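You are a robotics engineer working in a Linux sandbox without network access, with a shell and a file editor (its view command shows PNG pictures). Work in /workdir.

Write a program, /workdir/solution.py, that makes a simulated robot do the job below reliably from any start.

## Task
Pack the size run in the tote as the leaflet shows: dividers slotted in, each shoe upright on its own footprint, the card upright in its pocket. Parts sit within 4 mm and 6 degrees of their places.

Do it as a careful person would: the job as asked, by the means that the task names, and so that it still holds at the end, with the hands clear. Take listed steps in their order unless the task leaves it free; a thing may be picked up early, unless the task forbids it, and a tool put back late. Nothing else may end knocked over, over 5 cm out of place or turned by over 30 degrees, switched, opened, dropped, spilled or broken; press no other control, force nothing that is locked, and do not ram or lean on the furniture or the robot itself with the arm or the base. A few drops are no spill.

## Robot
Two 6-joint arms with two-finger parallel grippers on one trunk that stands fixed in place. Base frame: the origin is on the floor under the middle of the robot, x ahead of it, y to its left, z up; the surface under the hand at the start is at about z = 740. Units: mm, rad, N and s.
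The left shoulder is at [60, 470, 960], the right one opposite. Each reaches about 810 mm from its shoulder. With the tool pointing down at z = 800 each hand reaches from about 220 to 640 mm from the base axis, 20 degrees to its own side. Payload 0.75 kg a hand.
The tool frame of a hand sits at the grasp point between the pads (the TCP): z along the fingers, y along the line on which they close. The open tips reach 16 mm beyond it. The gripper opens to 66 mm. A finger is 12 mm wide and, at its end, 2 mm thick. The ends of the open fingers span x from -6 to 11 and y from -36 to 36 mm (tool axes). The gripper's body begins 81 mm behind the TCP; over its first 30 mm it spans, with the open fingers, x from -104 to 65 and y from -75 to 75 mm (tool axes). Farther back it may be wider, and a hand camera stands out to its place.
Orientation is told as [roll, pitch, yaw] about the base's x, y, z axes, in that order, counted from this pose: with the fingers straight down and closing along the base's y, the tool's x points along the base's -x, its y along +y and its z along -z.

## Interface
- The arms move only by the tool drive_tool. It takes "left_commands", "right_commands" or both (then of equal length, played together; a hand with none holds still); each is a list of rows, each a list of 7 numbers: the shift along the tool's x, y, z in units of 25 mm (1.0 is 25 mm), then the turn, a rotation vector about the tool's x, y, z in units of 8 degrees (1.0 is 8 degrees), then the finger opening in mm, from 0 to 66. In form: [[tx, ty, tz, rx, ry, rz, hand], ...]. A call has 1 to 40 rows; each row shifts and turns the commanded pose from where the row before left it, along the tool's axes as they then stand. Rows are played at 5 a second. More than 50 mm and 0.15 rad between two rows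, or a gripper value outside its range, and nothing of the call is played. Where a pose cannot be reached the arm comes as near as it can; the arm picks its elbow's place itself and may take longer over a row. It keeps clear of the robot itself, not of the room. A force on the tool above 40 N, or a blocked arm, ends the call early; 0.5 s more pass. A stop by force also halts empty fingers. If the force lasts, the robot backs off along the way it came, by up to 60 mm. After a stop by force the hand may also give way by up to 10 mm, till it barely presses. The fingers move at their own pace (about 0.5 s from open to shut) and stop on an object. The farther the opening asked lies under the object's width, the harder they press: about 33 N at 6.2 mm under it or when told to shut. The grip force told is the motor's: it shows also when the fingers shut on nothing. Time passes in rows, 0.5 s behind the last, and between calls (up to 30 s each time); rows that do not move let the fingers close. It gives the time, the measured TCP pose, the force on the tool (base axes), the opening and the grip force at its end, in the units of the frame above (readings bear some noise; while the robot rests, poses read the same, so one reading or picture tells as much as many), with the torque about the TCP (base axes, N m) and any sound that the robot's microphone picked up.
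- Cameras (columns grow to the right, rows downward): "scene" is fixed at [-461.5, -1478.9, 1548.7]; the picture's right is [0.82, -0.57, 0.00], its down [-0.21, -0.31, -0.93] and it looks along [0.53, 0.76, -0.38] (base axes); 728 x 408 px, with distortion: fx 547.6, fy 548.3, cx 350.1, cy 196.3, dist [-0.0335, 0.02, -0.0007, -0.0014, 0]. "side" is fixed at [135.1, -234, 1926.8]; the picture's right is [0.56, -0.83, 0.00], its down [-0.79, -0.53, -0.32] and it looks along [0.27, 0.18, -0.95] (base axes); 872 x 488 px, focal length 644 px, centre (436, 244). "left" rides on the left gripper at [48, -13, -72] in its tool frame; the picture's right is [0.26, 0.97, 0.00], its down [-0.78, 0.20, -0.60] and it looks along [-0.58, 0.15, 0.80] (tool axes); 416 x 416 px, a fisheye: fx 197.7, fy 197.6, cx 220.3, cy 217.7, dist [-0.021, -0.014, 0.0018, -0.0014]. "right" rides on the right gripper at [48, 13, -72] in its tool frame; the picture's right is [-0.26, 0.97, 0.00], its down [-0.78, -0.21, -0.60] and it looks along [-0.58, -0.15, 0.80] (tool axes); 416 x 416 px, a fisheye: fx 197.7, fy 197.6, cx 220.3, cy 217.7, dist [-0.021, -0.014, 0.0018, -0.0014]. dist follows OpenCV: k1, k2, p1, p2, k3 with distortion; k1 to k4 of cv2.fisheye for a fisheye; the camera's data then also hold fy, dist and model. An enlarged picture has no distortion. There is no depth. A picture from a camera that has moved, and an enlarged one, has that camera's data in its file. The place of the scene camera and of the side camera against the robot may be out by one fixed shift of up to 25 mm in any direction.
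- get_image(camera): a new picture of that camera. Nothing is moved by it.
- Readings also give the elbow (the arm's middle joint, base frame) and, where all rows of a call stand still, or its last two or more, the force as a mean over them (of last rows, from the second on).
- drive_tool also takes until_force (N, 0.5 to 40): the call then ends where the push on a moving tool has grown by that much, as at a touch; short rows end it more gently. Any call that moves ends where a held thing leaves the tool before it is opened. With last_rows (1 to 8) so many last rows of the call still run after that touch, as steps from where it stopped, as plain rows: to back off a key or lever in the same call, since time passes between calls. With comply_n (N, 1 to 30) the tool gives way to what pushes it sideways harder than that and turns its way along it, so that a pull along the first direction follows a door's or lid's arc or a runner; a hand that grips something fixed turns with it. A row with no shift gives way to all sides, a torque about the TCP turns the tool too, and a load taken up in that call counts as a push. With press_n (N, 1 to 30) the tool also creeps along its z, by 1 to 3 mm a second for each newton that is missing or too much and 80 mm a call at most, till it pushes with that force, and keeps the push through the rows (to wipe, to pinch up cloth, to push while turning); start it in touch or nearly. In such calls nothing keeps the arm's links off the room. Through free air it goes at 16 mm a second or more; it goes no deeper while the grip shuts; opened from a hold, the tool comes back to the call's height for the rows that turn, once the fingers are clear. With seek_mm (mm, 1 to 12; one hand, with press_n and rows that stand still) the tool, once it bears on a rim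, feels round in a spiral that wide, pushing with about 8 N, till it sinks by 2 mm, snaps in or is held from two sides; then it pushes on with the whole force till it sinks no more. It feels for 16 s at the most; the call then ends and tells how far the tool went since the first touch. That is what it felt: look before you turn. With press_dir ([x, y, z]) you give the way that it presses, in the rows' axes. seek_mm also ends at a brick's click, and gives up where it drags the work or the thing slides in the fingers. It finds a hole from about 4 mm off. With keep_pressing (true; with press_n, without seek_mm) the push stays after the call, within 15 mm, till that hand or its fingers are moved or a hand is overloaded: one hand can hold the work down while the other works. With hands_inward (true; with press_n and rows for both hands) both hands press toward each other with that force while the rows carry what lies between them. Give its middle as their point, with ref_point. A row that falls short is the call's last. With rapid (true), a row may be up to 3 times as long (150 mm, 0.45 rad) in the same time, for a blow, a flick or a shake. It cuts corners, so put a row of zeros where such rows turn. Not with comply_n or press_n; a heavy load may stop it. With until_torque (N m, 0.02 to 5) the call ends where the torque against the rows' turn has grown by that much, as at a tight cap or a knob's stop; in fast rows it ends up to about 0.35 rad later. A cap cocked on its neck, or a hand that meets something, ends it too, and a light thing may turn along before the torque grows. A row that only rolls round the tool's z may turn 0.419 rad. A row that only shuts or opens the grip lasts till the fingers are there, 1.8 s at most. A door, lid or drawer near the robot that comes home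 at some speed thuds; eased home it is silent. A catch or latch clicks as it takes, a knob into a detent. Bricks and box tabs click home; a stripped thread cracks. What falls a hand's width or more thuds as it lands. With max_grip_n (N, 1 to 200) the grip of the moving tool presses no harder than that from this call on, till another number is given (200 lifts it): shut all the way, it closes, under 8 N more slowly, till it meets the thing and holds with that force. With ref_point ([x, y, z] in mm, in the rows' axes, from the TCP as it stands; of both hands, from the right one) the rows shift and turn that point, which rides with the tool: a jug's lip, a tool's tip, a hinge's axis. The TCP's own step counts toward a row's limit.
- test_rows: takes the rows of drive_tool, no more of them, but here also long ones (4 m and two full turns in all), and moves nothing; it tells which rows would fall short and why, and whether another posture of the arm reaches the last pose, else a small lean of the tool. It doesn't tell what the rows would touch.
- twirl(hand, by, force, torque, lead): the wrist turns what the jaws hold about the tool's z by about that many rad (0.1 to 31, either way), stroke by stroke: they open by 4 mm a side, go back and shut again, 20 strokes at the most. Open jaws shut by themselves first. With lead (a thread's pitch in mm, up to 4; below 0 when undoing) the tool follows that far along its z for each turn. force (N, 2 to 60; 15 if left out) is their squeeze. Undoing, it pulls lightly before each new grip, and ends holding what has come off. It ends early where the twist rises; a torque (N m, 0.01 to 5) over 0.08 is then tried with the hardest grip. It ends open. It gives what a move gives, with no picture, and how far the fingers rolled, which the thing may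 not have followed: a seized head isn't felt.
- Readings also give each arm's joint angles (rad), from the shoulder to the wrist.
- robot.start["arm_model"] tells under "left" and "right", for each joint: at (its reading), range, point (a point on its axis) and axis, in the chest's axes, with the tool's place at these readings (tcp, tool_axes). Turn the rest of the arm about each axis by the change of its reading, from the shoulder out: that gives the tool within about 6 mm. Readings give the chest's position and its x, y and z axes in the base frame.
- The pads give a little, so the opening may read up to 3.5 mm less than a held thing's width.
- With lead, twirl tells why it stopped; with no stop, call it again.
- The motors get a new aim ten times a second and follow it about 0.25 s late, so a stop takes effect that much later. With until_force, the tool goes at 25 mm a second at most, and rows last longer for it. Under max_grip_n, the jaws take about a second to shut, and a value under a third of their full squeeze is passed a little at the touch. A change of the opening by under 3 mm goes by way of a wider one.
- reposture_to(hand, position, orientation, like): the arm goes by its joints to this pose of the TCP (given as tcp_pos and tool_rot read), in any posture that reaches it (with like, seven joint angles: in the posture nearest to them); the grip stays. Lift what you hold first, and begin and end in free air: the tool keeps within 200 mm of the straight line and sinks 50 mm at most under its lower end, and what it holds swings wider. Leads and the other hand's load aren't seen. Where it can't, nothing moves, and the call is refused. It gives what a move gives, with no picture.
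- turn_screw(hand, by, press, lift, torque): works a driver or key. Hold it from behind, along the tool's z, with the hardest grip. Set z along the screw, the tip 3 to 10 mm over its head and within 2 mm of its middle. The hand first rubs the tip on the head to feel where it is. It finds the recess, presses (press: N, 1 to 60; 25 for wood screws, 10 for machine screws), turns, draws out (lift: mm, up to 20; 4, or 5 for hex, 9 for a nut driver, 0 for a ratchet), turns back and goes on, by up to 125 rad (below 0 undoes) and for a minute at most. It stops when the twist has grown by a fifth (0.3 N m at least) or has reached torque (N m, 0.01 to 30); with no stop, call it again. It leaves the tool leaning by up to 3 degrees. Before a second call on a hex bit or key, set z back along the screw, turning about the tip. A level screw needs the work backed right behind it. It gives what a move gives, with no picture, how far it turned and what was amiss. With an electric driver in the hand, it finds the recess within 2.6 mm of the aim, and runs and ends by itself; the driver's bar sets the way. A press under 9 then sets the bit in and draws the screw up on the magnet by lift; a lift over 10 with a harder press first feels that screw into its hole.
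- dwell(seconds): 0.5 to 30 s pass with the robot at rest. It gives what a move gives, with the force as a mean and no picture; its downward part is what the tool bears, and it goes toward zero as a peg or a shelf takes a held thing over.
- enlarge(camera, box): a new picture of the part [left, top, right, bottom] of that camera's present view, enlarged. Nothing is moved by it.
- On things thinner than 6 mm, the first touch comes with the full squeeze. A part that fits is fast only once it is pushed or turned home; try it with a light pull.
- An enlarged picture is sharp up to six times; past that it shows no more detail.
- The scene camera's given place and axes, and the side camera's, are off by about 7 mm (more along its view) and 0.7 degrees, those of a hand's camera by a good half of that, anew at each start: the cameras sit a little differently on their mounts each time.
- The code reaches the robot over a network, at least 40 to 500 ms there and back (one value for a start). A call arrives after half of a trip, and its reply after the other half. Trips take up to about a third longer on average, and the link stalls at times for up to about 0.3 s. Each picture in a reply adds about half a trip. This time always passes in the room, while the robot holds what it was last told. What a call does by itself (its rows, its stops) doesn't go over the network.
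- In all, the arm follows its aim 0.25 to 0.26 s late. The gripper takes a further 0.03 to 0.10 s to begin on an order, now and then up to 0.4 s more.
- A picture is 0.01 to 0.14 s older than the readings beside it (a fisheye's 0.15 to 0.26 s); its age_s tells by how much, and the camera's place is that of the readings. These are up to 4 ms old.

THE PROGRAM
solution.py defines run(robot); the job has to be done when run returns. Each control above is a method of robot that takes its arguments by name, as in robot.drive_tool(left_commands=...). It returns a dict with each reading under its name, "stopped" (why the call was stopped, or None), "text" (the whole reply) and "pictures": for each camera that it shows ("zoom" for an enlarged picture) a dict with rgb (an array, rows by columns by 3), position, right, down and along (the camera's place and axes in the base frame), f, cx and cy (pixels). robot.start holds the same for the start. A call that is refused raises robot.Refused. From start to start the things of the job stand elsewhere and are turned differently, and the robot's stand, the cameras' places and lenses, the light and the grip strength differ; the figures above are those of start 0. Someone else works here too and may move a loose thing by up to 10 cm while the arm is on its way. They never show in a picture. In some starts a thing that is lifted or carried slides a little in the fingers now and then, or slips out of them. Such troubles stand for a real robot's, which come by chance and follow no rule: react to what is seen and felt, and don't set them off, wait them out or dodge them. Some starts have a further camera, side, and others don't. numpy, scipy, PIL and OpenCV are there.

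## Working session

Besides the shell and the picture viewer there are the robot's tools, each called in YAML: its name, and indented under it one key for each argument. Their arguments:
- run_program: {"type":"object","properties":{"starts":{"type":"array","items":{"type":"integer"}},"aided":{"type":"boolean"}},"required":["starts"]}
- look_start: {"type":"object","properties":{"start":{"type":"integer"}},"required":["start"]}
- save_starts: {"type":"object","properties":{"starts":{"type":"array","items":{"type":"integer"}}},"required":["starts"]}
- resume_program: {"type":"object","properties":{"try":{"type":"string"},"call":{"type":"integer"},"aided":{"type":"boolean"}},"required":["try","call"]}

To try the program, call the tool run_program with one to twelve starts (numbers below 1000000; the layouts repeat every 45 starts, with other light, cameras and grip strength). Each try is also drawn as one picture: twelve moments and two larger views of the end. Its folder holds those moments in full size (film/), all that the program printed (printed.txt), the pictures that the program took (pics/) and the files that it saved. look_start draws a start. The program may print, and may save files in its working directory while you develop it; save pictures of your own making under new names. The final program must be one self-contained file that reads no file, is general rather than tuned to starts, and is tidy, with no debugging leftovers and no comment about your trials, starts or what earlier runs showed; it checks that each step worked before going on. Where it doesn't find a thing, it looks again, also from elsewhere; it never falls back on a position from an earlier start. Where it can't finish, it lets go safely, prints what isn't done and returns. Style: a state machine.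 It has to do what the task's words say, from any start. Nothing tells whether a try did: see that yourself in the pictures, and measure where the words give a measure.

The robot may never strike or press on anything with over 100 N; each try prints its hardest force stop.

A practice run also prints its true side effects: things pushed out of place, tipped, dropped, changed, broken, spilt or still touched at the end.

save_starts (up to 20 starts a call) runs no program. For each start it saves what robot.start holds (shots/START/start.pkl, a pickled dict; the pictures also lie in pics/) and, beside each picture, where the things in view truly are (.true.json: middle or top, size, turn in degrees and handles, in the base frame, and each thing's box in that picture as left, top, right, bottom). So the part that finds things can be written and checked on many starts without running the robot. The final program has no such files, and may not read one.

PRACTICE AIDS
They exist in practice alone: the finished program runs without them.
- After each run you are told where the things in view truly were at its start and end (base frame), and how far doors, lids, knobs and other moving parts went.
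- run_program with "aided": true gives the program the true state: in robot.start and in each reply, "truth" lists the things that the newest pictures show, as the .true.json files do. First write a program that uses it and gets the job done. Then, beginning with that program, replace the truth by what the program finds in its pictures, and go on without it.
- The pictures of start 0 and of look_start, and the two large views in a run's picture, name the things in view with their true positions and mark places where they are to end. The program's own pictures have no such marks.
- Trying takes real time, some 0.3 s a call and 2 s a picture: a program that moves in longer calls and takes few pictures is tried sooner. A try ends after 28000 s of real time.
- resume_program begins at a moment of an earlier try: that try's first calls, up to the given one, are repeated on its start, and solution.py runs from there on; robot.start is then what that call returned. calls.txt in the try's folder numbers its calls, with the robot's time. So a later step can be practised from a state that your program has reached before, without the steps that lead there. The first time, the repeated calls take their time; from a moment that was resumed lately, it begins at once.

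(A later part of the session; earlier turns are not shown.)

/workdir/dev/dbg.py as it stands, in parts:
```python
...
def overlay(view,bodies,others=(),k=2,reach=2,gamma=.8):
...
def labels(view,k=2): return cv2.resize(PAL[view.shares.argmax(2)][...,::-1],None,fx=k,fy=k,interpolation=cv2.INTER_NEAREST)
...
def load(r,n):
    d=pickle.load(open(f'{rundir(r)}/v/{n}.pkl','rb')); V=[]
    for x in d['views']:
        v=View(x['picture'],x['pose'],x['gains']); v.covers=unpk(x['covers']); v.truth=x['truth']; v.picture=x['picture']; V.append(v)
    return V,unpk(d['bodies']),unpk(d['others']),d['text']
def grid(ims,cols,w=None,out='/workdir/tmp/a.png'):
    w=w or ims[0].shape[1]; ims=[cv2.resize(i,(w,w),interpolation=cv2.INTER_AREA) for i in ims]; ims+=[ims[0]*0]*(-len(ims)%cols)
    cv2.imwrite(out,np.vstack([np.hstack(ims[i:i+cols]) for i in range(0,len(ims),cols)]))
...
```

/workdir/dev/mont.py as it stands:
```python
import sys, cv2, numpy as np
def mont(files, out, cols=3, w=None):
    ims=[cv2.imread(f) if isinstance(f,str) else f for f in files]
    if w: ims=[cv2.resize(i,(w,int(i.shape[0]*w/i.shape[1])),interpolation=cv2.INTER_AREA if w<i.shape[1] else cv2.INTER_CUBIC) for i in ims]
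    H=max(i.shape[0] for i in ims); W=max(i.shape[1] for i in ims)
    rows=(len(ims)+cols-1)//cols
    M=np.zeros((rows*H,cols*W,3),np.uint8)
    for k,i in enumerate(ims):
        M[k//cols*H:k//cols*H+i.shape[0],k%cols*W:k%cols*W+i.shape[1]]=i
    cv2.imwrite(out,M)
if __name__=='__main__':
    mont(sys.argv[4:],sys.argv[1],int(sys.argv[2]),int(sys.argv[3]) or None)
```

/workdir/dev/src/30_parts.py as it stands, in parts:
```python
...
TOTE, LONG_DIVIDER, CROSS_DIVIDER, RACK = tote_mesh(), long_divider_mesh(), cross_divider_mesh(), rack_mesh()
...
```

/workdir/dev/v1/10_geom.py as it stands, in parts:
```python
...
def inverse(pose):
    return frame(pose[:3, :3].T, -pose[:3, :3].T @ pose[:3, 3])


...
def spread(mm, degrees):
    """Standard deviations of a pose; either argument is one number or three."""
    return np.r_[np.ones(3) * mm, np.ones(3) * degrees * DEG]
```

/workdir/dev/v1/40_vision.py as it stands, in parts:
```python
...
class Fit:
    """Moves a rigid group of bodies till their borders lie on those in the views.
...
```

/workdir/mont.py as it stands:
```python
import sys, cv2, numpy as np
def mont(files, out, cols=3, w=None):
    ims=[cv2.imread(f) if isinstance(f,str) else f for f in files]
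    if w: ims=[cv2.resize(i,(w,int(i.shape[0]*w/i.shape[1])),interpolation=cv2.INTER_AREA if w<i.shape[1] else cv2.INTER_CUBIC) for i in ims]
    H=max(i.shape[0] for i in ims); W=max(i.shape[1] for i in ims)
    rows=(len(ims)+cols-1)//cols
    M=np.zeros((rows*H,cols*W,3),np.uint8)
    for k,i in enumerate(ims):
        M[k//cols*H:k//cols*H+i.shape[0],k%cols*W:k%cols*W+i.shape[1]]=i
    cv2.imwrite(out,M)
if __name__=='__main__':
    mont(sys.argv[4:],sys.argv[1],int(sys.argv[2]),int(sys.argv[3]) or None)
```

View /workdir/tmp/b.png

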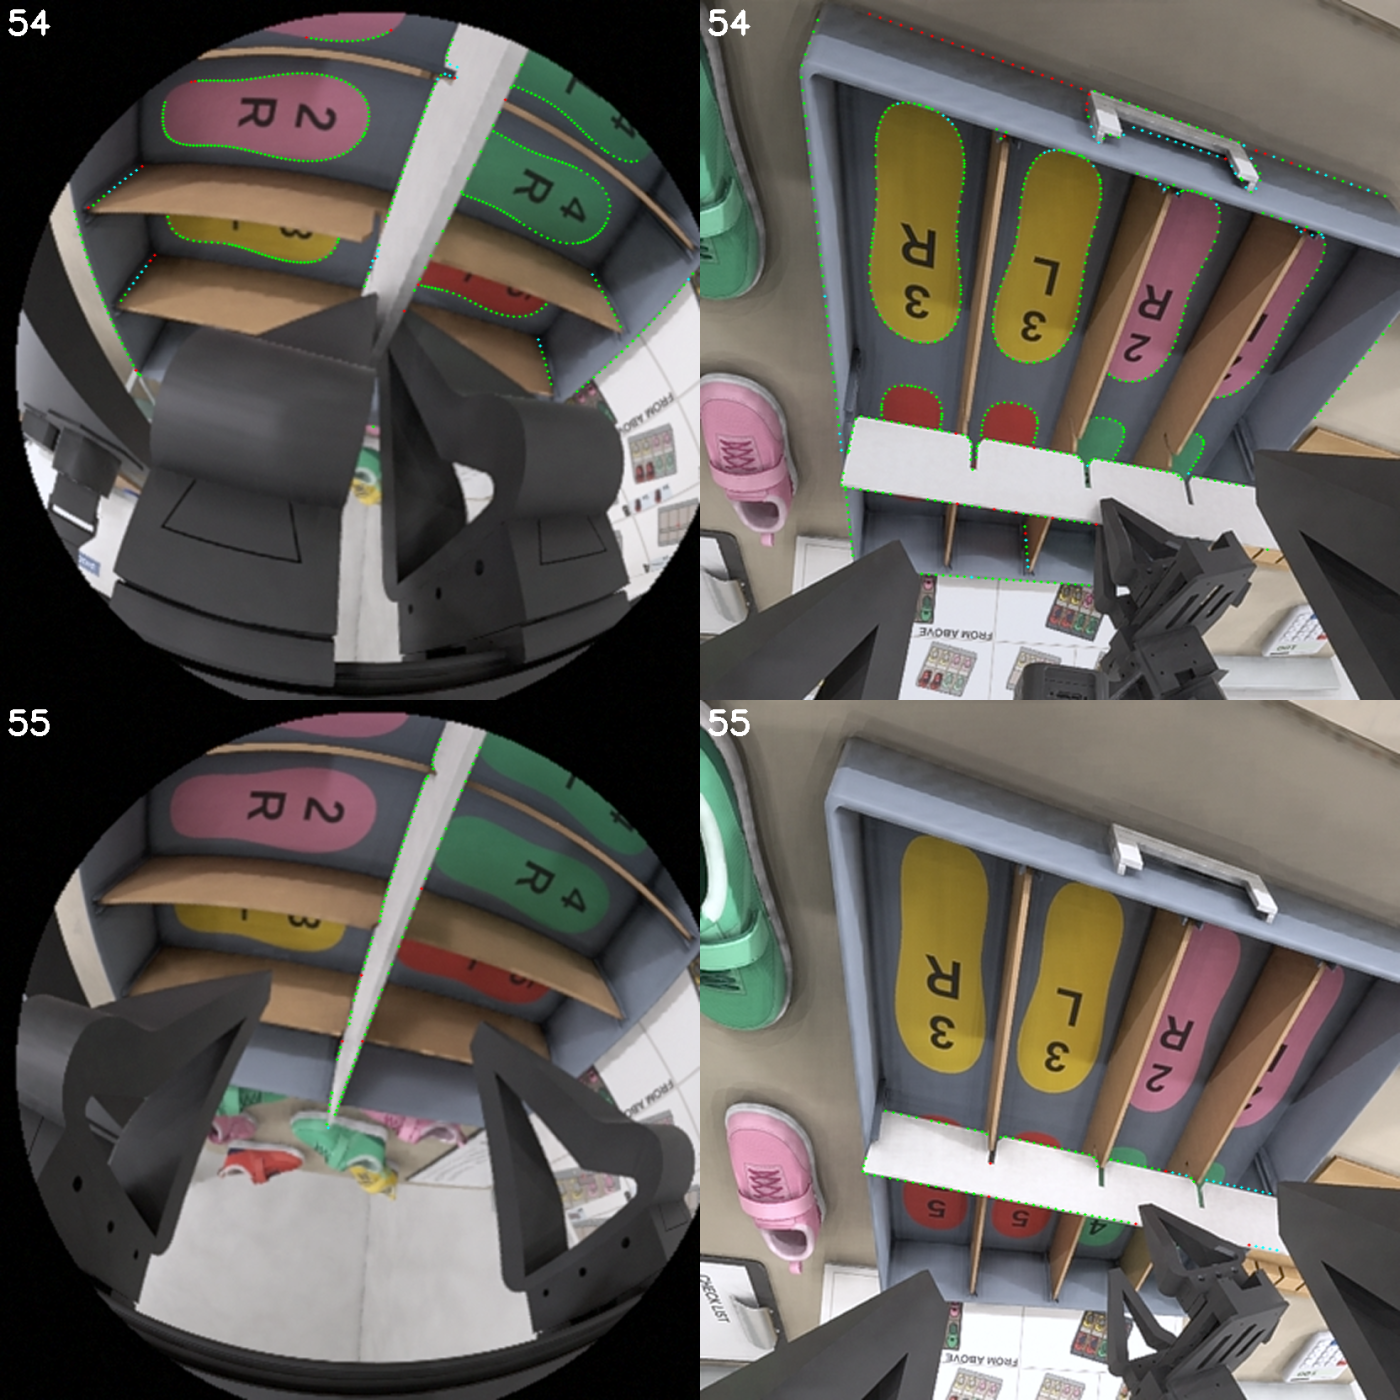

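View /workdir/tmp/a.png

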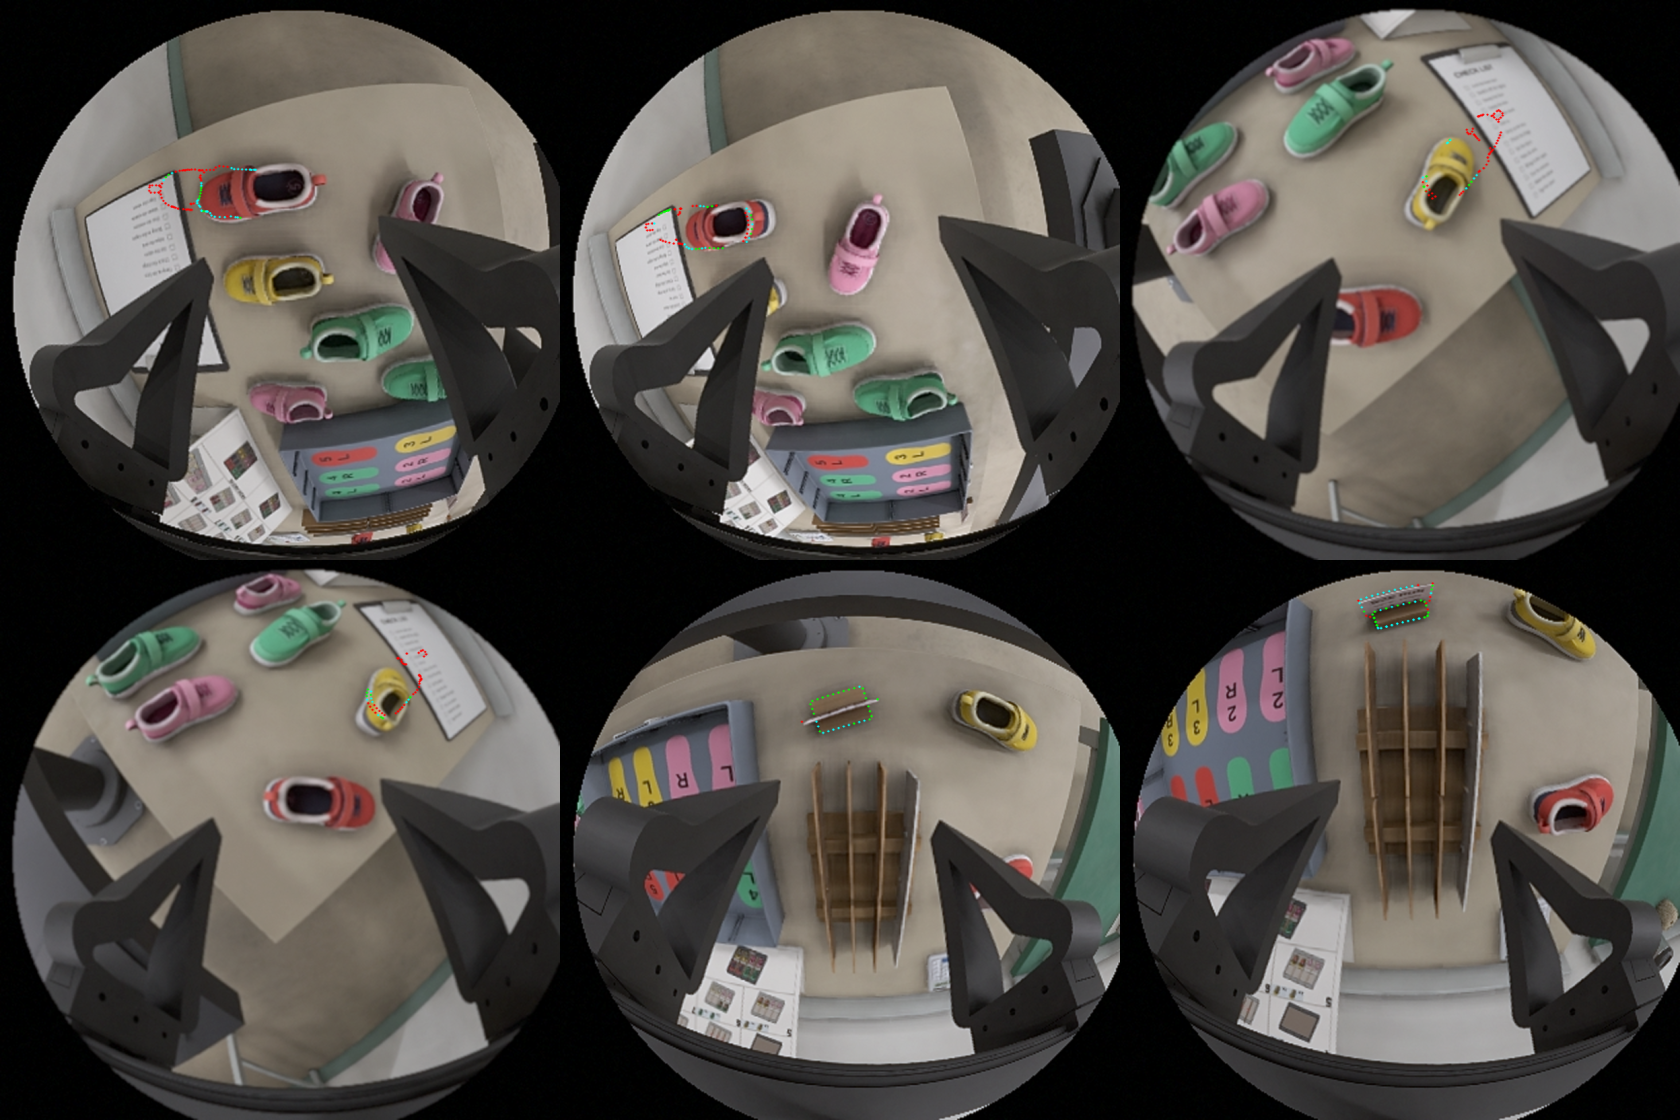

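```bash
cd /workdir; for s in 1 2; do echo == $s; grep 'plan [0-9]\|  check\|  load\|refit\|level\|END\| ! ' runs/019_start$s/log.txt | sed -e 's/\] \[[0-9. ]*\] est/] est/' | cut -c1-200 | tail -n +9; done
```

```text
== 1
80 187s plan 4.42 [left at [-70.   0.  42.] pitch 30 roll 0 flip 0 -> [  0. -81.   4.] 0 ] 
82 192s   refit right long divider 0.58 157 [ 0.49 -0.45 -1.36 -0.19  0.34  0.07] [v39]
98 212s   load right long divider 0.9 123 [ 1.15 -0.48  0.55  0.78 -0.94  0.26] est [  2.7 -79.6 121. ] 0.4 1.8 true [  2.5 -79.  121. ] 0.0 2 [v40]
103 216s   load right long divider 0.91 139 [ 0.69 -0.16  0.08 -0.09  0.35  0.16] est [ -0.6 -80.4 113.2] 0.1 2.1 true [ -0.5 -80.  114. ] 0.0 1 [v41]
109 221s   level [ 2.7 -6.1  0.8] est [  1.5 -82.5  91.6] -0.1 1.1 true [  0.5 -82.   92. ] 0.0 0 
123 233s   check right long divider 0.89 122 [-0.26  0.41 -1.14  0.23  1.54  0.1 ] est [  0.5 -80.7  32.9] 0.1 1.6 true [  0.5 -81.   34. ] 0.0 0 [v42]
123 233s plan 2.62 [left at [-14.   0.  42.] pitch 10 roll 0 flip 0 -> [0. 0. 4.] 0 ] 
126 238s   refit middle long divider 0.57 182 [-0.23  0.9   0.32  0.22 -0.95 -0.44] [v43]
139 254s   load middle long divider 0.92 194 [ 1.5  -0.84 -0.03  0.76 -0.08 -0.18] est [  0.4   0.1 121.1] 0.0 1.1 true [  0.5   1.  121. ] 0.0 1 [v44]
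144 257s   load middle long divider 0.97 201 [-0.69  0.28 -0.52 -0.08  0.04  0.03] est [ -3.1   1.1 111.7] -0.0 2.7 true [ -3.5   1.  112. ] 0.0 3 [v45]
150 263s   level [-0.6 -0.1  2.5] est [ 1.7  1.3 94.6] -0.1 1.1 true [ 1.5  1.  94. ] 0.0 2 
164 275s   check middle long divider 0.99 112 [ 0.79 -0.43 -3.19  0.04  0.11  0.01] est [ 0.8 -0.4 30.8] 0.0 0.1 true [ 0.5 -1.  34. ] 0.0 0 [v46]
164 275s plan 2.55 [left at [-14.   0.  42.] pitch 0 roll 0 flip 0 -> [ 0. 81.  4.] 0 ] 
167 280s   refit left long divider 0.66 203 [ 0.56 -0.07 -0.01 -0.15 -0.29 -0.02] [v47]
181 296s   load left long divider 0.9 188 [-0.03 -0.02 -0.07  0.27  0.22 -0.17] est [  0.4  81.8 121.4] 0.2 0.3 true [  0.5  82.  122. ] 0.0 0 [v48]
186 299s   load left long divider 0.91 186 [ 0.11 -0.23  0.34 -0.03 -0.12 -0.07] est [ -1.7  81.2 113.7] -0.1 2.5 true [ -1.5  81.  114. ] 0.0 3 [v49]
191 303s   level [ 9.7 -8.8 -1.7] est [ 1.1 81.2 97.1] -0.0 1.1 true [ 1.5 81.  97. ] 0.0 1 
205 315s   check left long divider 0.85 174 [ 0.04  0.7  -0.09  0.12  0.1   0.07] est [ 0.1 81.6 33.9] 0.1 0.2 true [ 0.5 81.  34. ] 0.0 0 [v50]
205 315s plan 2.62 [left at [-14.   0.  44.] pitch 10 roll 0 flip 0 -> [0. 0. 4.] -90 ] 
208 320s   refit cross divider 0.73 183 [-0.71  1.31 -1.63 -0.09  0.23  0.07] [v51]
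221 338s   load cross divider 0.93 176 [ 0.25 -0.97  2.49  0.17 -0.13 -0.32] est [ -1.1   1.2 121.7] -90.3 0.3 true [ -0.5   1.  121. ] -90.0 1 [v52]
226 341s   load cross divider 0.92 170 [-0.35  0.23 -0.13  0.01  0.    0.06] est [ -1.1   3.4 110.7] -90.1 2.5 true [ -0.5   3.  111. ] -90.0 3 [v53]
232 347s   level [ 4.1 -4.1  2.8] est [ 0.  -1.3 97.6] -90.2 1.2 true [ 0.5 -2.  98. ] -90.0 1 
247 360s   check cross divider 0.93 189 [ 0.64  0.09 -0.1  -0.37 -0.2  -0.24] est [ 0.3 -0.5 33.9] -90.2 0.4 true [ 0.5  0.  34. ] 0.0 0 [v54]
247 360s plan 5.0 [right at [-17.   0.  39.] pitch 0 roll 0 flip 0 -> [-86. -40.   4.] 0 ] [left at [-17.   0.  39.] pitch 0 roll 0 flip 0 -> [-87. 122.   4.] 0 ] 
250 366s   refit left pink shoe 0.86 110 [ 0.49  0.5  -0.1  -0.29 -0.09  0.79] [v55]
265 383s   load left pink shoe 0.88 335 [ 0.58  0.2  -0.51  0.35 -0.2  -0.74] est [-86.2 -40.  121.8] -0.8 0.4 true [-85.5 -40.  122. ] -1.0 0 [v56]
281 398s   check left pink shoe 0.89 221 [-1.41  1.38  0.56  2.08  0.12 -1.18] est [-87.9 -40.3  35.7] -1.2 2.1 true [-87.5 -40.   35. ] -1.0 0 [v57]
281 398s plan 2.53 [left at [-17.   0.  39.] pitch 5 roll 0 flip 0 -> [-87. 122.   4.] 0 ] 
284 405s   refit left pink shoe 0.75 92 [ 1.6   1.22 -1.87 -0.72 -0.11  0.2 ] [v58]
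299 423s   load left pink shoe 0.82 317 [-1.58  1.73 -0.54 -1.71  0.09 -0.3 ] est [-89.7 124.2 122.3] -0.5 1.8 true [-89.5 124.  123. ] 0.0 1 [v59]
314 437s   check left pink shoe 0.72 178 [-0.02  1.27 -0.54  0.4  -0.38 -0.35] est [-87.3 122.6  34.7] -0.4 0.6 true [-87.5 122.   35. ] 0.0 0 [v60]
314 437s plan 2.53 [right at [-17.   0.  39.] pitch 5 roll 0 flip 0 -> [-87.  40.   4.] 0 ] 
317 444s   refit right pink shoe 0.9 124 [-0.81 -0.01 -1.61 -0.28  0.4   0.92] [v61]
331 461s   load right pink shoe 0.88 327 [ 0.44 -0.99 -0.67  0.05  0.03 -0.76] est [-84.5  37.3 123. ] -1.0 0.2 true [-84.5  37.  123. ] -1.0 0 [v62]
347 476s   check right pink shoe 0.85 227 [-2.21  1.05  1.23  0.96  0.42 -0.26] est [-89.1  41.   36.4] -0.3 1.0 true [-88.5  41.   35. ] 0.0 0 [v63]
347 476s plan 2.5 [left at [-18.   0.  42.] pitch 0 roll 0 flip 0 -> [-87. -40.   4.] 0 ] 
350 487s   refit left yellow shoe 0.55 77 [-0.22 -0.41  0.1  -0.06 -0.41  0.15] [v64]
365 510s   load left yellow shoe 0.77 283 [ 0.17 -1.22 -0.55 -0.52 -0.83 -0.53] est [-85.5 -40.5 125.6] -0.5 0.8 true [-85.5 -40.  126. ] 0.0 0 [v65]
383 527s   check left yellow shoe 0.6 146 [ 0.34 -2.42 -0.01 -0.71 -0.27  0.94] est [-86.9 -42.5  37.3] 0.9 0.8 true [-86.5 -42.   37. ] 1.0 0 [v66]
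383 527s plan 2.5 [right at [-18.   0.  42.] pitch 0 roll 0 flip 0 -> [ -87. -122.    4.] 0 ] 
386 535s   refit right yellow shoe 0.62 90 [ 0.32 -0.24 -1.13  0.02 -0.01  0.53] [v67]
400 554s   load right yellow shoe 0.77 296 [-1.11  0.41 -0.01  0.28 -0.05  0.22] est [ -89.7 -121.9  125. ] -0.2 0.7 true [ -89.5 -122.   125. ] 0.0 1 [v68]
417 570s   check right yellow shoe 0.91 229 [ 0.06  0.12  0.42  0.33  0.07 -0.23] est [ -87.  -121.6   37.7] -0.2 0.3 true [ -86.5 -122.    37. ] 0.0 0 [v69]
417 570s plan 10.65 [right at [-19.   0.  46.] pitch 20 roll 0 flip 0 -> [ 86. -40.   4.] 0 ] [left at [-19.   0.  50.] pitch 40 roll -4 flip 0 -> [-100.  370.    0.] 120 ] [left at [-19.   0.  46.] p
420 575s   refit left green shoe 0.88 137 [ 0.9   0.02 -1.97 -0.65  0.44  0.25] [v70]
437 594s   load left green shoe 0.85 340 [ 0.23 -0.76 -0.33  0.47  0.12  0.11] est [ 85.3 -41.2 125.8] 0.3 0.8 true [ 85.5 -41.  126. ] 0.0 1 [v71]
452 608s   check left green shoe 0.8 226 [-2.1  -0.8  -0.06  0.35  0.27 -0.14] est [ 84.6 -41.5  39.3] -0.1 0.4 true [ 84.5 -41.   39. ] 0.0 0 [v72]
452 608s plan 7.7 [left at [-19.   0.  50.] pitch 40 roll -4 flip 0 -> [-100.  370.    0.] 120 ] [left at [-19.   0.  46.] pitch 0 roll 0 flip 0 -> [ 86. 122.   4.] 0 ] 
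455 617s   refit left green shoe 0.6 87 [ 0.99  2.2   0.05  0.05 -0.22  0.53] [v73]
473 642s   load left green shoe 0.68 237 [-1.13 -0.89 -1.63 -0.39  0.4  -0.59] est [-96.7 369.2 125.5] 119.5 0.3 true [-96.5 370.  126. ] 120.0 0 [v74]
488 655s   check left green shoe 0.8 308 [-0.83  0.05  1.13 -0.03  0.23  0.12] est [-99.7 369.4  36.5] 120.1 0.2 true [-99.5 371.   35. ] 120.0 0 [v75]
488 655s plan 2.5 [left at [-19.   0.  46.] pitch 0 roll 0 flip 0 -> [ 86. 122.   4.] 0 ] 
491 661s   refit left green shoe 0.68 101 [-0.71  0.82 -0.74 -0.53 -0.11  0.3 ] [v76]
505 681s   load left green shoe 0.76 343 [-0.44  0.77 -1.34 -0.75 -1.06 -1.03] est [ 85.5 122.  127.1] -0.9 1.3 true [ 85.5 122.  128. ] 0.0 1 [v77]
524 699s   check left green shoe 0.64 171 [-1.44 -0.63  0.71 -0.39 -0.32  0.2 ] est [ 84.3 121.1  40.1] 0.2 0.5 true [ 85.5 122.   39. ] 0.0 0 [v78]
524 699s plan 11.23 [right at [-19.   0.  46.] pitch 15 roll 4 flip 0 -> [ 86. -40.   4.] 0 ] [left at [-19.   0.  50.] pitch 40 roll -4 flip 0 -> [-100.  370.    0.] 120 ] [left at [-19.   0.  46.] p
527 707s   refit right green shoe 0.88 143 [ 2.75  0.1  -2.02 -0.07 -0.86 -0.33] [v79]
541 730s   load right green shoe 0.85 322 [ 0.2   0.47  0.25  0.07 -0.14 -0.28] est [ 89.6 -39.2 133.6] -0.5 0.9 true [ 89.5 -39.  134. ] 0.0 1 [v80]
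557 744s   check right green shoe 0.76 209 [-0.62 -0.98 -0.1   0.4   0.13 -0.32] est [ 86.  -41.7  39.3] -0.3 0.4 true [ 85.5 -41.   39. ] 0.0 0 [v81]
557 744s plan 8.15 [left at [-19.   0.  50.] pitch 40 roll -4 flip 0 -> [-100.  370.    0.] 120 ] [left at [-19.   0.  46.] pitch 20 roll 0 flip 0 -> [86. 40.  4.] 0 ] 
560 753s   refit right green shoe 0.59 84 [ 0.38  1.11 -0.52 -0.38  0.05  0.56] [v82]
580 780s   load right green shoe 0.68 227 [ 2.1   4.11  0.03 -0.58  0.33 -0.47] est [-103.5  370.4  127.5] 119.6 0.7 true [-103.5  372.   128. ] 120.0 0 [v83]
599 796s   check right green shoe 0.81 315 [-1.19 -0.31 -0.48 -0.35 -0.09  0.25] est [-99.3 369.   34.9] 120.2 0.4 true [-98.5 370.   35. ] 120.0 0 [v84]
599 796s plan 2.94 [left at [-19.   0.  46.] pitch 20 roll 0 flip 0 -> [86. 40.  4.] 0 ] 
602 802s   refit right green shoe 0.79 120 [ 0.39 -0.42  0.61 -0.57  0.05 -0.16] [v85]
616 822s   load right green shoe 0.81 312 [ 0.44 -0.45  0.85 -0.03 -0.03 -0.16] est [ 85.8  41.2 130.5] -0.3 0.2 true [ 85.5  42.  130. ] 0.0 1 [v86]
635 839s   check right green shoe 0.62 162 [ 0.55  0.48  0.23 -0.68  0.03  0.55] est [86.5 41.4 39.6] 0.6 0.7 true [85.5 41.  39. ] 0.0 0 [v87]
635 839s plan 3.2 [right at [-20.   0.  49.] pitch 15 roll 0 flip 1 -> [ 86. -40.   4.] 0 ] 
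638 847s   refit left red shoe 0.95 145 [-0.66 -0.97 -0.66  0.12  0.16  0.05] [v88]
654 871s   load left red shoe 0.77 305 [-0.61 -0.36 -0.85  1.81 -0.62 -0.62] est [ 84.2 -41.1 128.5] -0.4 2.1 true [ 84.5 -41.  129. ] 0.0 0 [v89]
672 889s   check left red shoe 0.72 190 [-0.08 -2.1   0.73  0.2   0.29  0.22] est [ 86.  -42.7  42.2] 0.2 0.4 true [ 85.5 -43.   41. ] 0.0 0 [v90]
672 889s END real 886 sim 789 cpu 90 
== 2
81 195s plan 5.55 [left at [-14.   0.  42.] pitch 30 roll 0 flip 1 -> [-79. 171. 190.] -120 [right at [26.  0. 42.] pitch -40 roll 0 flip 1 -> [  0. -81.   4.] 180 ]] 
83 202s   refit right long divider 0.57 218 [ 0.2  -0.06  3.63 -0.73  0.28 -0.26] [v39]
97 230s   load right long divider 0.87 142 [ 1.23  0.37 -5.08 -0.81  2.27 -0.3 ] est [-80.2 170.3 214.9] -120.5 2.4 true [-79.5 171.  214. ] -120.0 3 [v40]
113 254s   load right long divider 0.92 178 [-0.1  -0.18  0.49  0.35 -0.05  0.11] est [  0.4 -81.4 122.2] -179.9 0.5 true [  0.5 -81.  122. ] -180.0 0 [v41]
118 258s   load right long divider 0.9 177 [-0.15 -0.13 -0.27 -0.02 -0.01 -0.03] est [  1.5 -80.8 112.5] -179.6 2.0 true [  1.5 -81.  113. ] -179.0 2 [v42]
123 263s   level [1.2 0.8 2.6] est [ -1.4 -79.5  99.3] -179.8 1.3 true [ -1.5 -80.  100. ] -180.0 2 
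137 276s   check right long divider 0.98 210 [ 0.55  0.45 -0.15  0.18 -0.12 -0.09] est [ -0.5 -81.4  33.8] 179.9 0.2 true [ -0.5 -81.   34. ] 180.0 0 [v43]
137 276s plan 5.55 [left at [-14.   0.  42.] pitch 30 roll 0 flip 1 -> [-79. 171. 190.] -120 [right at [26.  0. 42.] pitch -40 roll 0 flip 1 -> [0. 0. 4.] 180 ]] 
140 288s   refit middle long divider 0.63 236 [ 0.01  0.7  -0.42 -0.12  0.2   0.06] [v44]
155 316s   load middle long divider 0.92 143 [ 0.   -1.69  0.24  0.24 -0.33 -0.45] est [-77.9 168.8 225.2] -120.8 1.2 true [-77.5 169.  225. ] -121.0 1 [v45]
169 339s   load middle long divider 0.81 100 [-0.05  1.34  0.62 -0.11  0.29 -0.31] est [ -1.1  -3.2 120.7] 179.6 0.2 true [ -0.5  -3.  121. ] 180.0 0 [v46]
174 343s   load middle long divider 0.87 136 [ 0.64 -0.14 -0.22  0.25 -0.13  0.05] est [  0.3  -0.  111.7] -179.8 2.3 true [  0.5   0.  111. ] -180.0 2 [v47]
179 348s   level [-3.  -6.6  3.5] est [-1.2  2.3 99.7] 179.8 1.1 true [ -0.5   3.  100. ] 180.0 1 
184 354s    ! right hand out of reach, approached as far as the arm can: row 1 (row 1: the arm can't take that pose from this posture; short by 0.0 mm and 0.07 rad) 
189 358s   check middle long divider 0.99 252 [ 0.4  -0.04 -0.12 -0.02 -0.05 -0.04] est [-0.4  0.  33.9] 180.0 0.0 true [-0.5  0.  34. ] 180.0 0 [v48]
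189 358s plan 2.8 [left at [-14.   0.  42.] pitch 20 roll 0 flip 0 -> [ 0. 81.  4.] 0 ] 
192 366s   refit left long divider 0.66 156 [-0.33 -0.69 -0.58 -0.24 -0.12 -0.22] [v49]
206 386s   load left long divider 0.93 116 [-0.55  0.85 -3.28  0.36  1.02 -0.2 ] est [ -2.1  85.  112.6] 0.1 2.0 true [ -1.5  85.  112. ] 0.0 2 [v50]
211 389s   load left long divider 0.91 106 [ 0.21 -0.41  0.71 -0.47  0.16 -0.06] est [ -2.   81.2 109.8] -0.2 2.5 true [ -1.5  82.  109. ] 0.0 3 [v51]
215 394s   level [  6.7 -12.8  -1.2] est [ 1.2 80.  99. ] -0.1 1.0 true [  1.5  80.  100. ] 0.0 1 
230 408s   check left long divider 0.94 133 [ 0.26  0.68 -0.4   0.21  0.22  0.08] est [ 0.4 81.6 33.6] 0.1 0.3 true [ 0.5 82.  34. ] 0.0 0 [v52]
230 408s plan 3.25 [left at [-26.   0.  44.] pitch 30 roll 0 flip 0 -> [0. 0. 4.] -90 ] 
233 413s   refit cross divider 0.91 182 [ 0.61  0.1   0.66  0.03 -0.24 -0.07] [v53]
247 434s   load cross divider 0.92 133 [ 0.17  1.01 -0.61 -0.5   1.83 -0.33] est [  0.3  -0.3 119.7] -90.3 2.0 true [  0.5   0.  120. ] -90.0 2 [v54]
251 437s   load cross divider 0.92 130 [-0.07  0.3   0.02 -0.05 -0.1  -0.11] est [  0.1   2.6 112.8] -90.2 2.1 true [  0.5   3.  113. ] -90.0 3 [v55]
255 442s   level [-0.3  0.3  2.5] est [-0.3 -0.2 93.5] -90.1 1.1 true [-0.5  0.  94. ] -90.0 1 
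271 457s   check cross divider 0.92 134 [ 0.18 -0.13  0.39 -0.11 -0.28 -0.17] est [-0.1 -0.  34.4] -90.2 0.3 true [-0.5  0.  34. ] 180.0 0 [v56]
271 457s plan 2.5 [right at [-17.   0.  39.] pitch 0 roll 0 flip 0 -> [-87. 122.   4.] 0 ] 
274 465s   refit left pink shoe 0.94 167 [-0.76 -0.56 -0.84 -0.29  0.46  0.04] [v57]
289 485s   load left pink shoe 0.86 305 [ 2.45  0.76 -4.48 -1.07  2.87  0.07] est [-79.1 116.7 118.4] 0.2 2.8 true [-78.5 117.  118. ] 0.0 3 [v58]
307 503s   check left pink shoe 0.85 200 [ 1.71  1.25  2.13 -0.15  0.62 -1.13] est [-85.  122.8  37.3] -1.1 0.6 true [-84.5 122.   35. ] -1.0 0 [v59]
307 503s plan 2.5 [right at [-17.   0.  39.] pitch 0 roll 0 flip 0 -> [-87.  40.   4.] 0 ] 
310 510s   refit right pink shoe 0.94 157 [ 0.21  1.16 -0.04 -0.08  0.11  0.25] [v60]
328 530s   load right pink shoe 0.83 312 [ 1.7  -1.94  0.74  0.32  0.34 -0.34] est [-82.8  38.8 131.3] -0.4 1.0 true [-82.5  39.  131. ] 0.0 1 [v61]
347 550s   check right pink shoe 0.83 216 [-0.84 -0.12  1.43  1.01  0.35 -0.57] est [-87.8  39.8  36.6] -0.6 1.1 true [-86.5  40.   35. ] 0.0 0 [v62]
347 550s plan 8.22 [left at [-18.   0.  46.] pitch 25 roll 0 flip 0 -> [ 86. 122.   4.] 0 ] [right at [-18.   0.  46.] pitch 30 roll 4 flip 0 -> [-87. -40.   4.] 0 ] 
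350 561s   refit left yellow shoe 0.63 105 [-0.53  0.81 -1.37  0.38 -0.04 -0.29] [v63]
364 580s   load left yellow shoe 0.77 332 [ 0.59  0.52 -0.55 -0.21  0.45  0.2 ] est [ 87.6 123.1 123.1] 0.2 0.6 true [ 87.5 122.  124. ] 0.0 0 [v64]
383 599s   check left yellow shoe 0.74 205 [-0.87  0.37 -0.18  0.13  0.07 -0.43] est [ 85.7 121.8  37.1] -0.4 0.1 true [ 86.5 122.   37. ] 0.0 0 [v65]
383 599s plan 4.43 [right at [-18.   0.  46.] pitch 30 roll 4 flip 0 -> [-87. -40.   4.] 0 ] 
386 608s   refit left yellow shoe 0.82 125 [ 0.64  2.37  0.43  0.   -0.35  0.08] [v66]
402 630s   load left yellow shoe 0.79 318 [-0.53 -3.92 -1.29 -0.    0.21  0.57] est [-81.3 -39.6 123.1] 0.4 0.8 true [-81.5 -39.  123. ] 0.0 1 [v67]
420 648s   check left yellow shoe 0.78 203 [ 0.31  1.44 -0.27  0.91 -0.13 -0.63] est [-86.9 -39.6  37. ] -0.6 0.9 true [-86.5 -39.   37. ] -1.0 0 [v68]
420 648s plan 2.5 [right at [-18.   0.  42.] pitch 0 roll 0 flip 0 -> [ -87. -122.    4.] 0 ] 
423 656s   refit right yellow shoe 0.7 94 [-0.79 -0.35 -2.76 -0.24  0.24  0.25] [v69]
437 676s   load right yellow shoe 0.83 317 [ 0.85 -3.12  1.67 -0.05  0.39  0.5 ] est [ -85.1 -119.6  129. ] 0.8 0.2 true [ -85.5 -119.   129. ] 1.0 0 [v70]
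454 694s   check right yellow shoe 0.74 203 [-0.85  0.8   0.2   0.43 -0.13 -0.41] est [ -88.  -121.    37.5] -0.4 0.4 true [ -87.5 -120.    37. ] 0.0 0 [v71]
454 694s plan 6.93 [right at [-19.   0.  46.] pitch 0 roll 0 flip 0 -> [-135. -235.    0.] 150 ] [right at [-19.   0.  50.] pitch 30 roll 4 flip 0 -> [ 86. 122.   4.] 0 ] 
457 701s   refit left green shoe 0.89 133 [-0.    0.25 -0.73 -0.41 -0.04  0.66] [v72]
474 726s   load left green shoe 0.64 261 [-2.39  2.8  -0.78  0.5  -1.04 -0.59] est [-132.2 -237.5  125.3] 149.5 1.2 true [-132.5 -236.   126. ] 150.0 0 [v73]
491 743s   check left green shoe 0.77 216 [-1.27 -0.12 -0.53  0.44 -0.32  1.15] est [-133.5 -235.4   34.9] 151.2 0.5 true [-133.5 -234.    35. ] 151.0 0 [v74]
491 743s plan 4.43 [right at [-19.   0.  50.] pitch 30 roll 4 flip 0 -> [ 86. 122.   4.] 0 ] 
494 750s   refit left green shoe 0.87 125 [ 0.28  4.06 -0.05  0.05 -0.63  0.18] [v75]
509 774s   load left green shoe 0.87 362 [-0.42 -1.55 -0.42 -0.28  0.12 -0.23] est [ 81.1 117.4 124.9] 0.5 0.6 true [ 81.5 118.  125. ] 0.0 1 [v76]
528 793s   check left green shoe 0.85 224 [-0.67 -0.8   0.66  0.14  0.3  -0.17] est [ 85.4 120.6  40.1] -0.2 0.3 true [ 86.5 120.   39. ] -1.0 0 [v77]
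528 793s plan 2.94 [right at [-19.   0.  46.] pitch 10 roll 4 flip 0 -> [86. 40.  4.] 0 ] 
531 802s   refit right green shoe 0.89 127 [-0.64  1.5  -0.72  0.13  0.57 -0.19] [v78]
546 826s   load right green shoe 0.75 288 [ 0.91 -0.68 -2.18  3.66  0.16  1.02] est [ 84.1  39.7 122.6] 1.6 3.8 true [ 84.5  39.  123. ] 1.0 4 [v79]
564 845s   check right green shoe 0.83 223 [ 0.34  0.7  -0.11 -0.34  0.44 -0.07] est [86.5 41.4 39.3] -0.1 0.6 true [87.5 41.  39. ] 0.0 0 [v80]
564 845s plan 2.5 [right at [-20.   0.  49.] pitch 0 roll 0 flip 0 -> [ 86. -40.   4.] 0 ] 
567 853s   refit left red shoe 0.09 15 [-21.77  28.5    0.78  -0.06   0.06  15.77] [v81]
    self.refit(part, bench.look(arm))
  File "solution.py", line 1281, in refit
567 853s END real 790 sim 698 cpu 84 
```

```bash
cd /workdir && python3 - <<'E'
import sys; sys.path.insert(0,'dev')
from dbg import *
ims=[]
for r,n in (('019_start0',30),('019_start3',26),('019_start6',22)):
    V,B,O,t=load(r,n)
    ims.append(labels(V[0]))
grid(ims,3,520)
E
```

```text
(no output)
```

View /workdir/tmp/a.png

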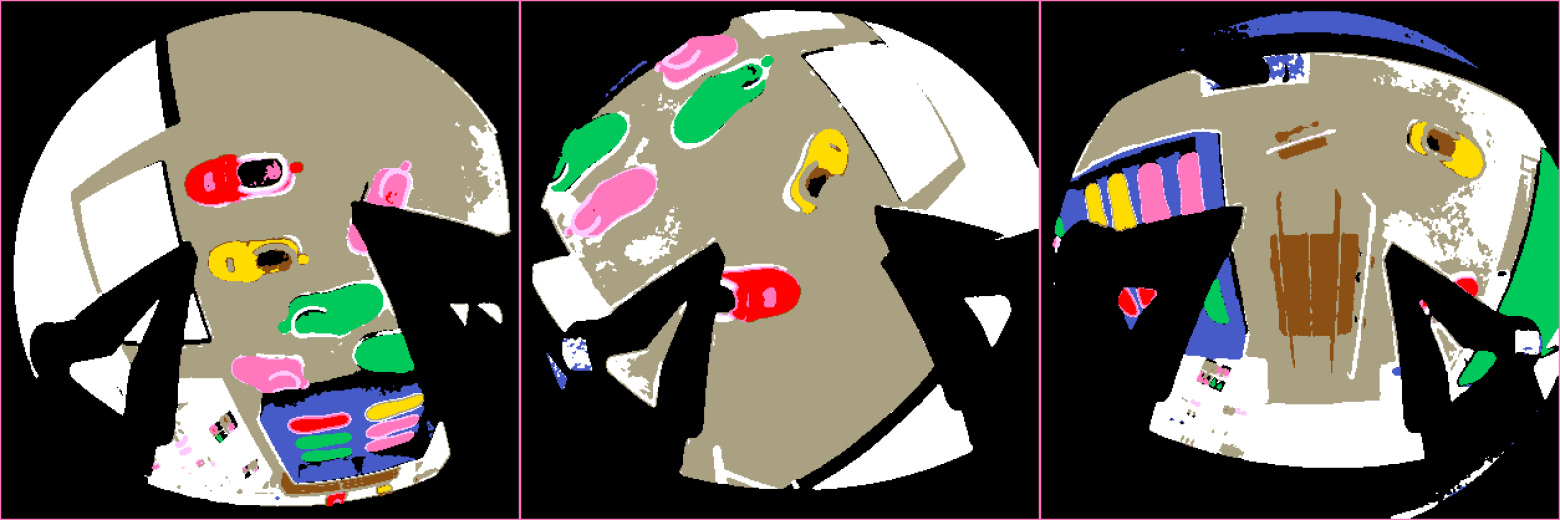

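```bash
cd /workdir && cat > dev/tr.py <<'E'
import pickle,sys,numpy as np
# tr.py run name : where the truth had things of that name, whenever it changed
f=open(f'/workdir/runs/{sys.argv[1]}/truth.pkl','rb'); seen=[]
while True:
    try: c,t,n,T=pickle.load(f)
    except EOFError: break
    for x in T:
        if sys.argv[2] in x['name']:
            k=np.r_[x['centre'],x['yaw'],x['tilt']]
            m=[s for s in seen if np.abs(s[0]-k).max()<2.5]
            if m: m[0][2]=c
            else: seen.append([k,c,c])
for k,a,b in seen: print(k,'calls',a,b)
E
python3 dev/tr.py 019_start2 'red shoe'; grep -n 'red shoe\|== survey\|== tell' runs/019_start2/log.txt | cut -c1-150; cat dev/sag.py | head -40; head -5 runs/019_start2/calls.txt | cut -c1-300
```

```text
[ 363. -576.  778.  -19.    0.] calls 1 565
[ 609.  437.  777. -155.    0.] calls 1 567
[ 303. -580.  778.  -21.    0.] calls 566 567
24:46 137s == survey None 
36:62 156s == tell_feet None 
46:79 193s   refit left red shoe 0.77 267 [ 0.16  0.27 -0.07  1.27  0.52  0.07] [v37]
47:81 195s   refit right red shoe 0.73 278 [-0.89  1.03  2.64 -1.72  0.94  0.59] [v38]
549:564 845s == plan left red shoe 
551:564 845s == pick left red shoe 
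552:567 853s   refit left red shoe 0.09 15 [-21.77  28.5    0.78  -0.06   0.06  15.77] [v81]
567:<run_path>.Trouble: the left red shoe is not where it was
import sys; sys.path.insert(0,'dev')
from base0 import *
def feats(q):
    R1=Rz(q[0]); u=(R1@Ry(q[1]+UPA))[:,2]; R3=R1@Ry(q[1]+q[2]); f=R3[:,2]; R4=R3@Rz(q[3]); R=R4@Ry(q[4])@Rz(q[5]); t=R[:,2]; x=R[:,0]; g=[0,0,-1]
    m=lambda v,a:np.cross(v,g)@a
    return [[1e-9],[m(v,R1[:,1]) for v in (u,f,t)],[m(v,R1[:,1]) for v in (f,t)],[m(v,f) for v in (t,x)],[m(v,R4[:,1]) for v in (t,x)],[m(x,t)]]
for s in (14,4,5):
  D=pickle.load(open(f'tmp/fitb{s}.pkl','rb'))
  for h in ('right','left'):
    O=[o for o in D['out'] if o['cam']==h and o['tag']=='rand']
    Q=np.array([ik(h,*pose(o['r'],h)) for o in O]); Qc=np.array([ik(h,*o['cmd']) for o in O])
    DQ=np.sign(np.diff(Q,axis=0,prepend=Q[:1])); print(s,h,len(O))
    for j in range(6):
        A=np.c_[[feats(q)[j] for q in Q],DQ[:,j],np.ones(len(Q))][1:]; b=np.degrees(Q-Qc)[1:,j]
        x=np.linalg.lstsq(A,b,rcond=1e-6)[0]; print('  ',j,x,round((A@x-b).std(),3))
1 1.0 s reposture_to
2 1.9 s reposture_to
3 4.4 s drive_tool
4 6.9 s drive_tool
5 7.0 s get_image
```

```bash
cd /workdir && python3 - <<'E'
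import sys; sys.path.insert(0,'dev')
from dbg import *
ims=[]
V,B,O,t=load('019_start1',46)
for v in V: ims.append(overlay(v,B,O))
for n in (50,51):
  V,B,O,t=load('018_start4',n)
  tote=[b for b in B+O if b.mesh is TOTE][0]; O=[o for o in O if o.mesh is not TOTE]
  for v in V:
    fit = Fit([v], [tote], O+B[:1], spread(1.5, 0.25), (4, 2, 1.2), v.pose); print(fit.quality,fit.matched,fit.vector/spread(1,1))
    v.pose=inverse(fit.motion)@v.pose
    ims.append(overlay(v,[B[0],tote],O))
grid(ims,3,600)
E
sed -n '/^179 /,/^189 /p' runs/019_start2/log.txt | cut -c1-200
```

```text
0.532608695652174 49 [-0.73  0.15  0.89  0.14  0.13  0.13]
0.43508771929824563 124 [-0.72  0.09 -0.23  0.16  0.07  0.16]
0.6339285714285714 142 [-0.05  0.03  0.5  -0.01  0.07  0.02]
0.3333333333333333 95 [-0.45 -0.37  0.08  0.06  0.11  0.27]
179 348s   level [-3.  -6.6  3.5] est [-1.2  2.3 99.7] 179.8 1.1 true [ -0.5   3.  100. ] 180.0 1 
180 349s     lower 10 stray 4.5 lag 3.8 [-3.9 -4.5  7.8] 1.7 
181 350s     lower 9 stray 4.9 lag 4.8 [-2.9 -3.7 10.2] 1.7 
182 351s     lower 9 stray 4.3 lag 4.3 [-2.1 -2.1 11.5] 1.7 
183 352s     lower 55 stray 6.4 lag 8.4 [-3.5  0.2 22.1] 1.7 
183 352s == release middle long divider 
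184 354s    ! right hand out of reach, approached as far as the arm can: row 1 (row 1: the arm can't take that pose from this posture; short by 0.0 mm and 0.07 rad) 
187 358s == check middle long divider 
189 358s     anchor 0.98 410 [ 0.47  0.54 -0.29 -0.   -0.06  0.07] 
```

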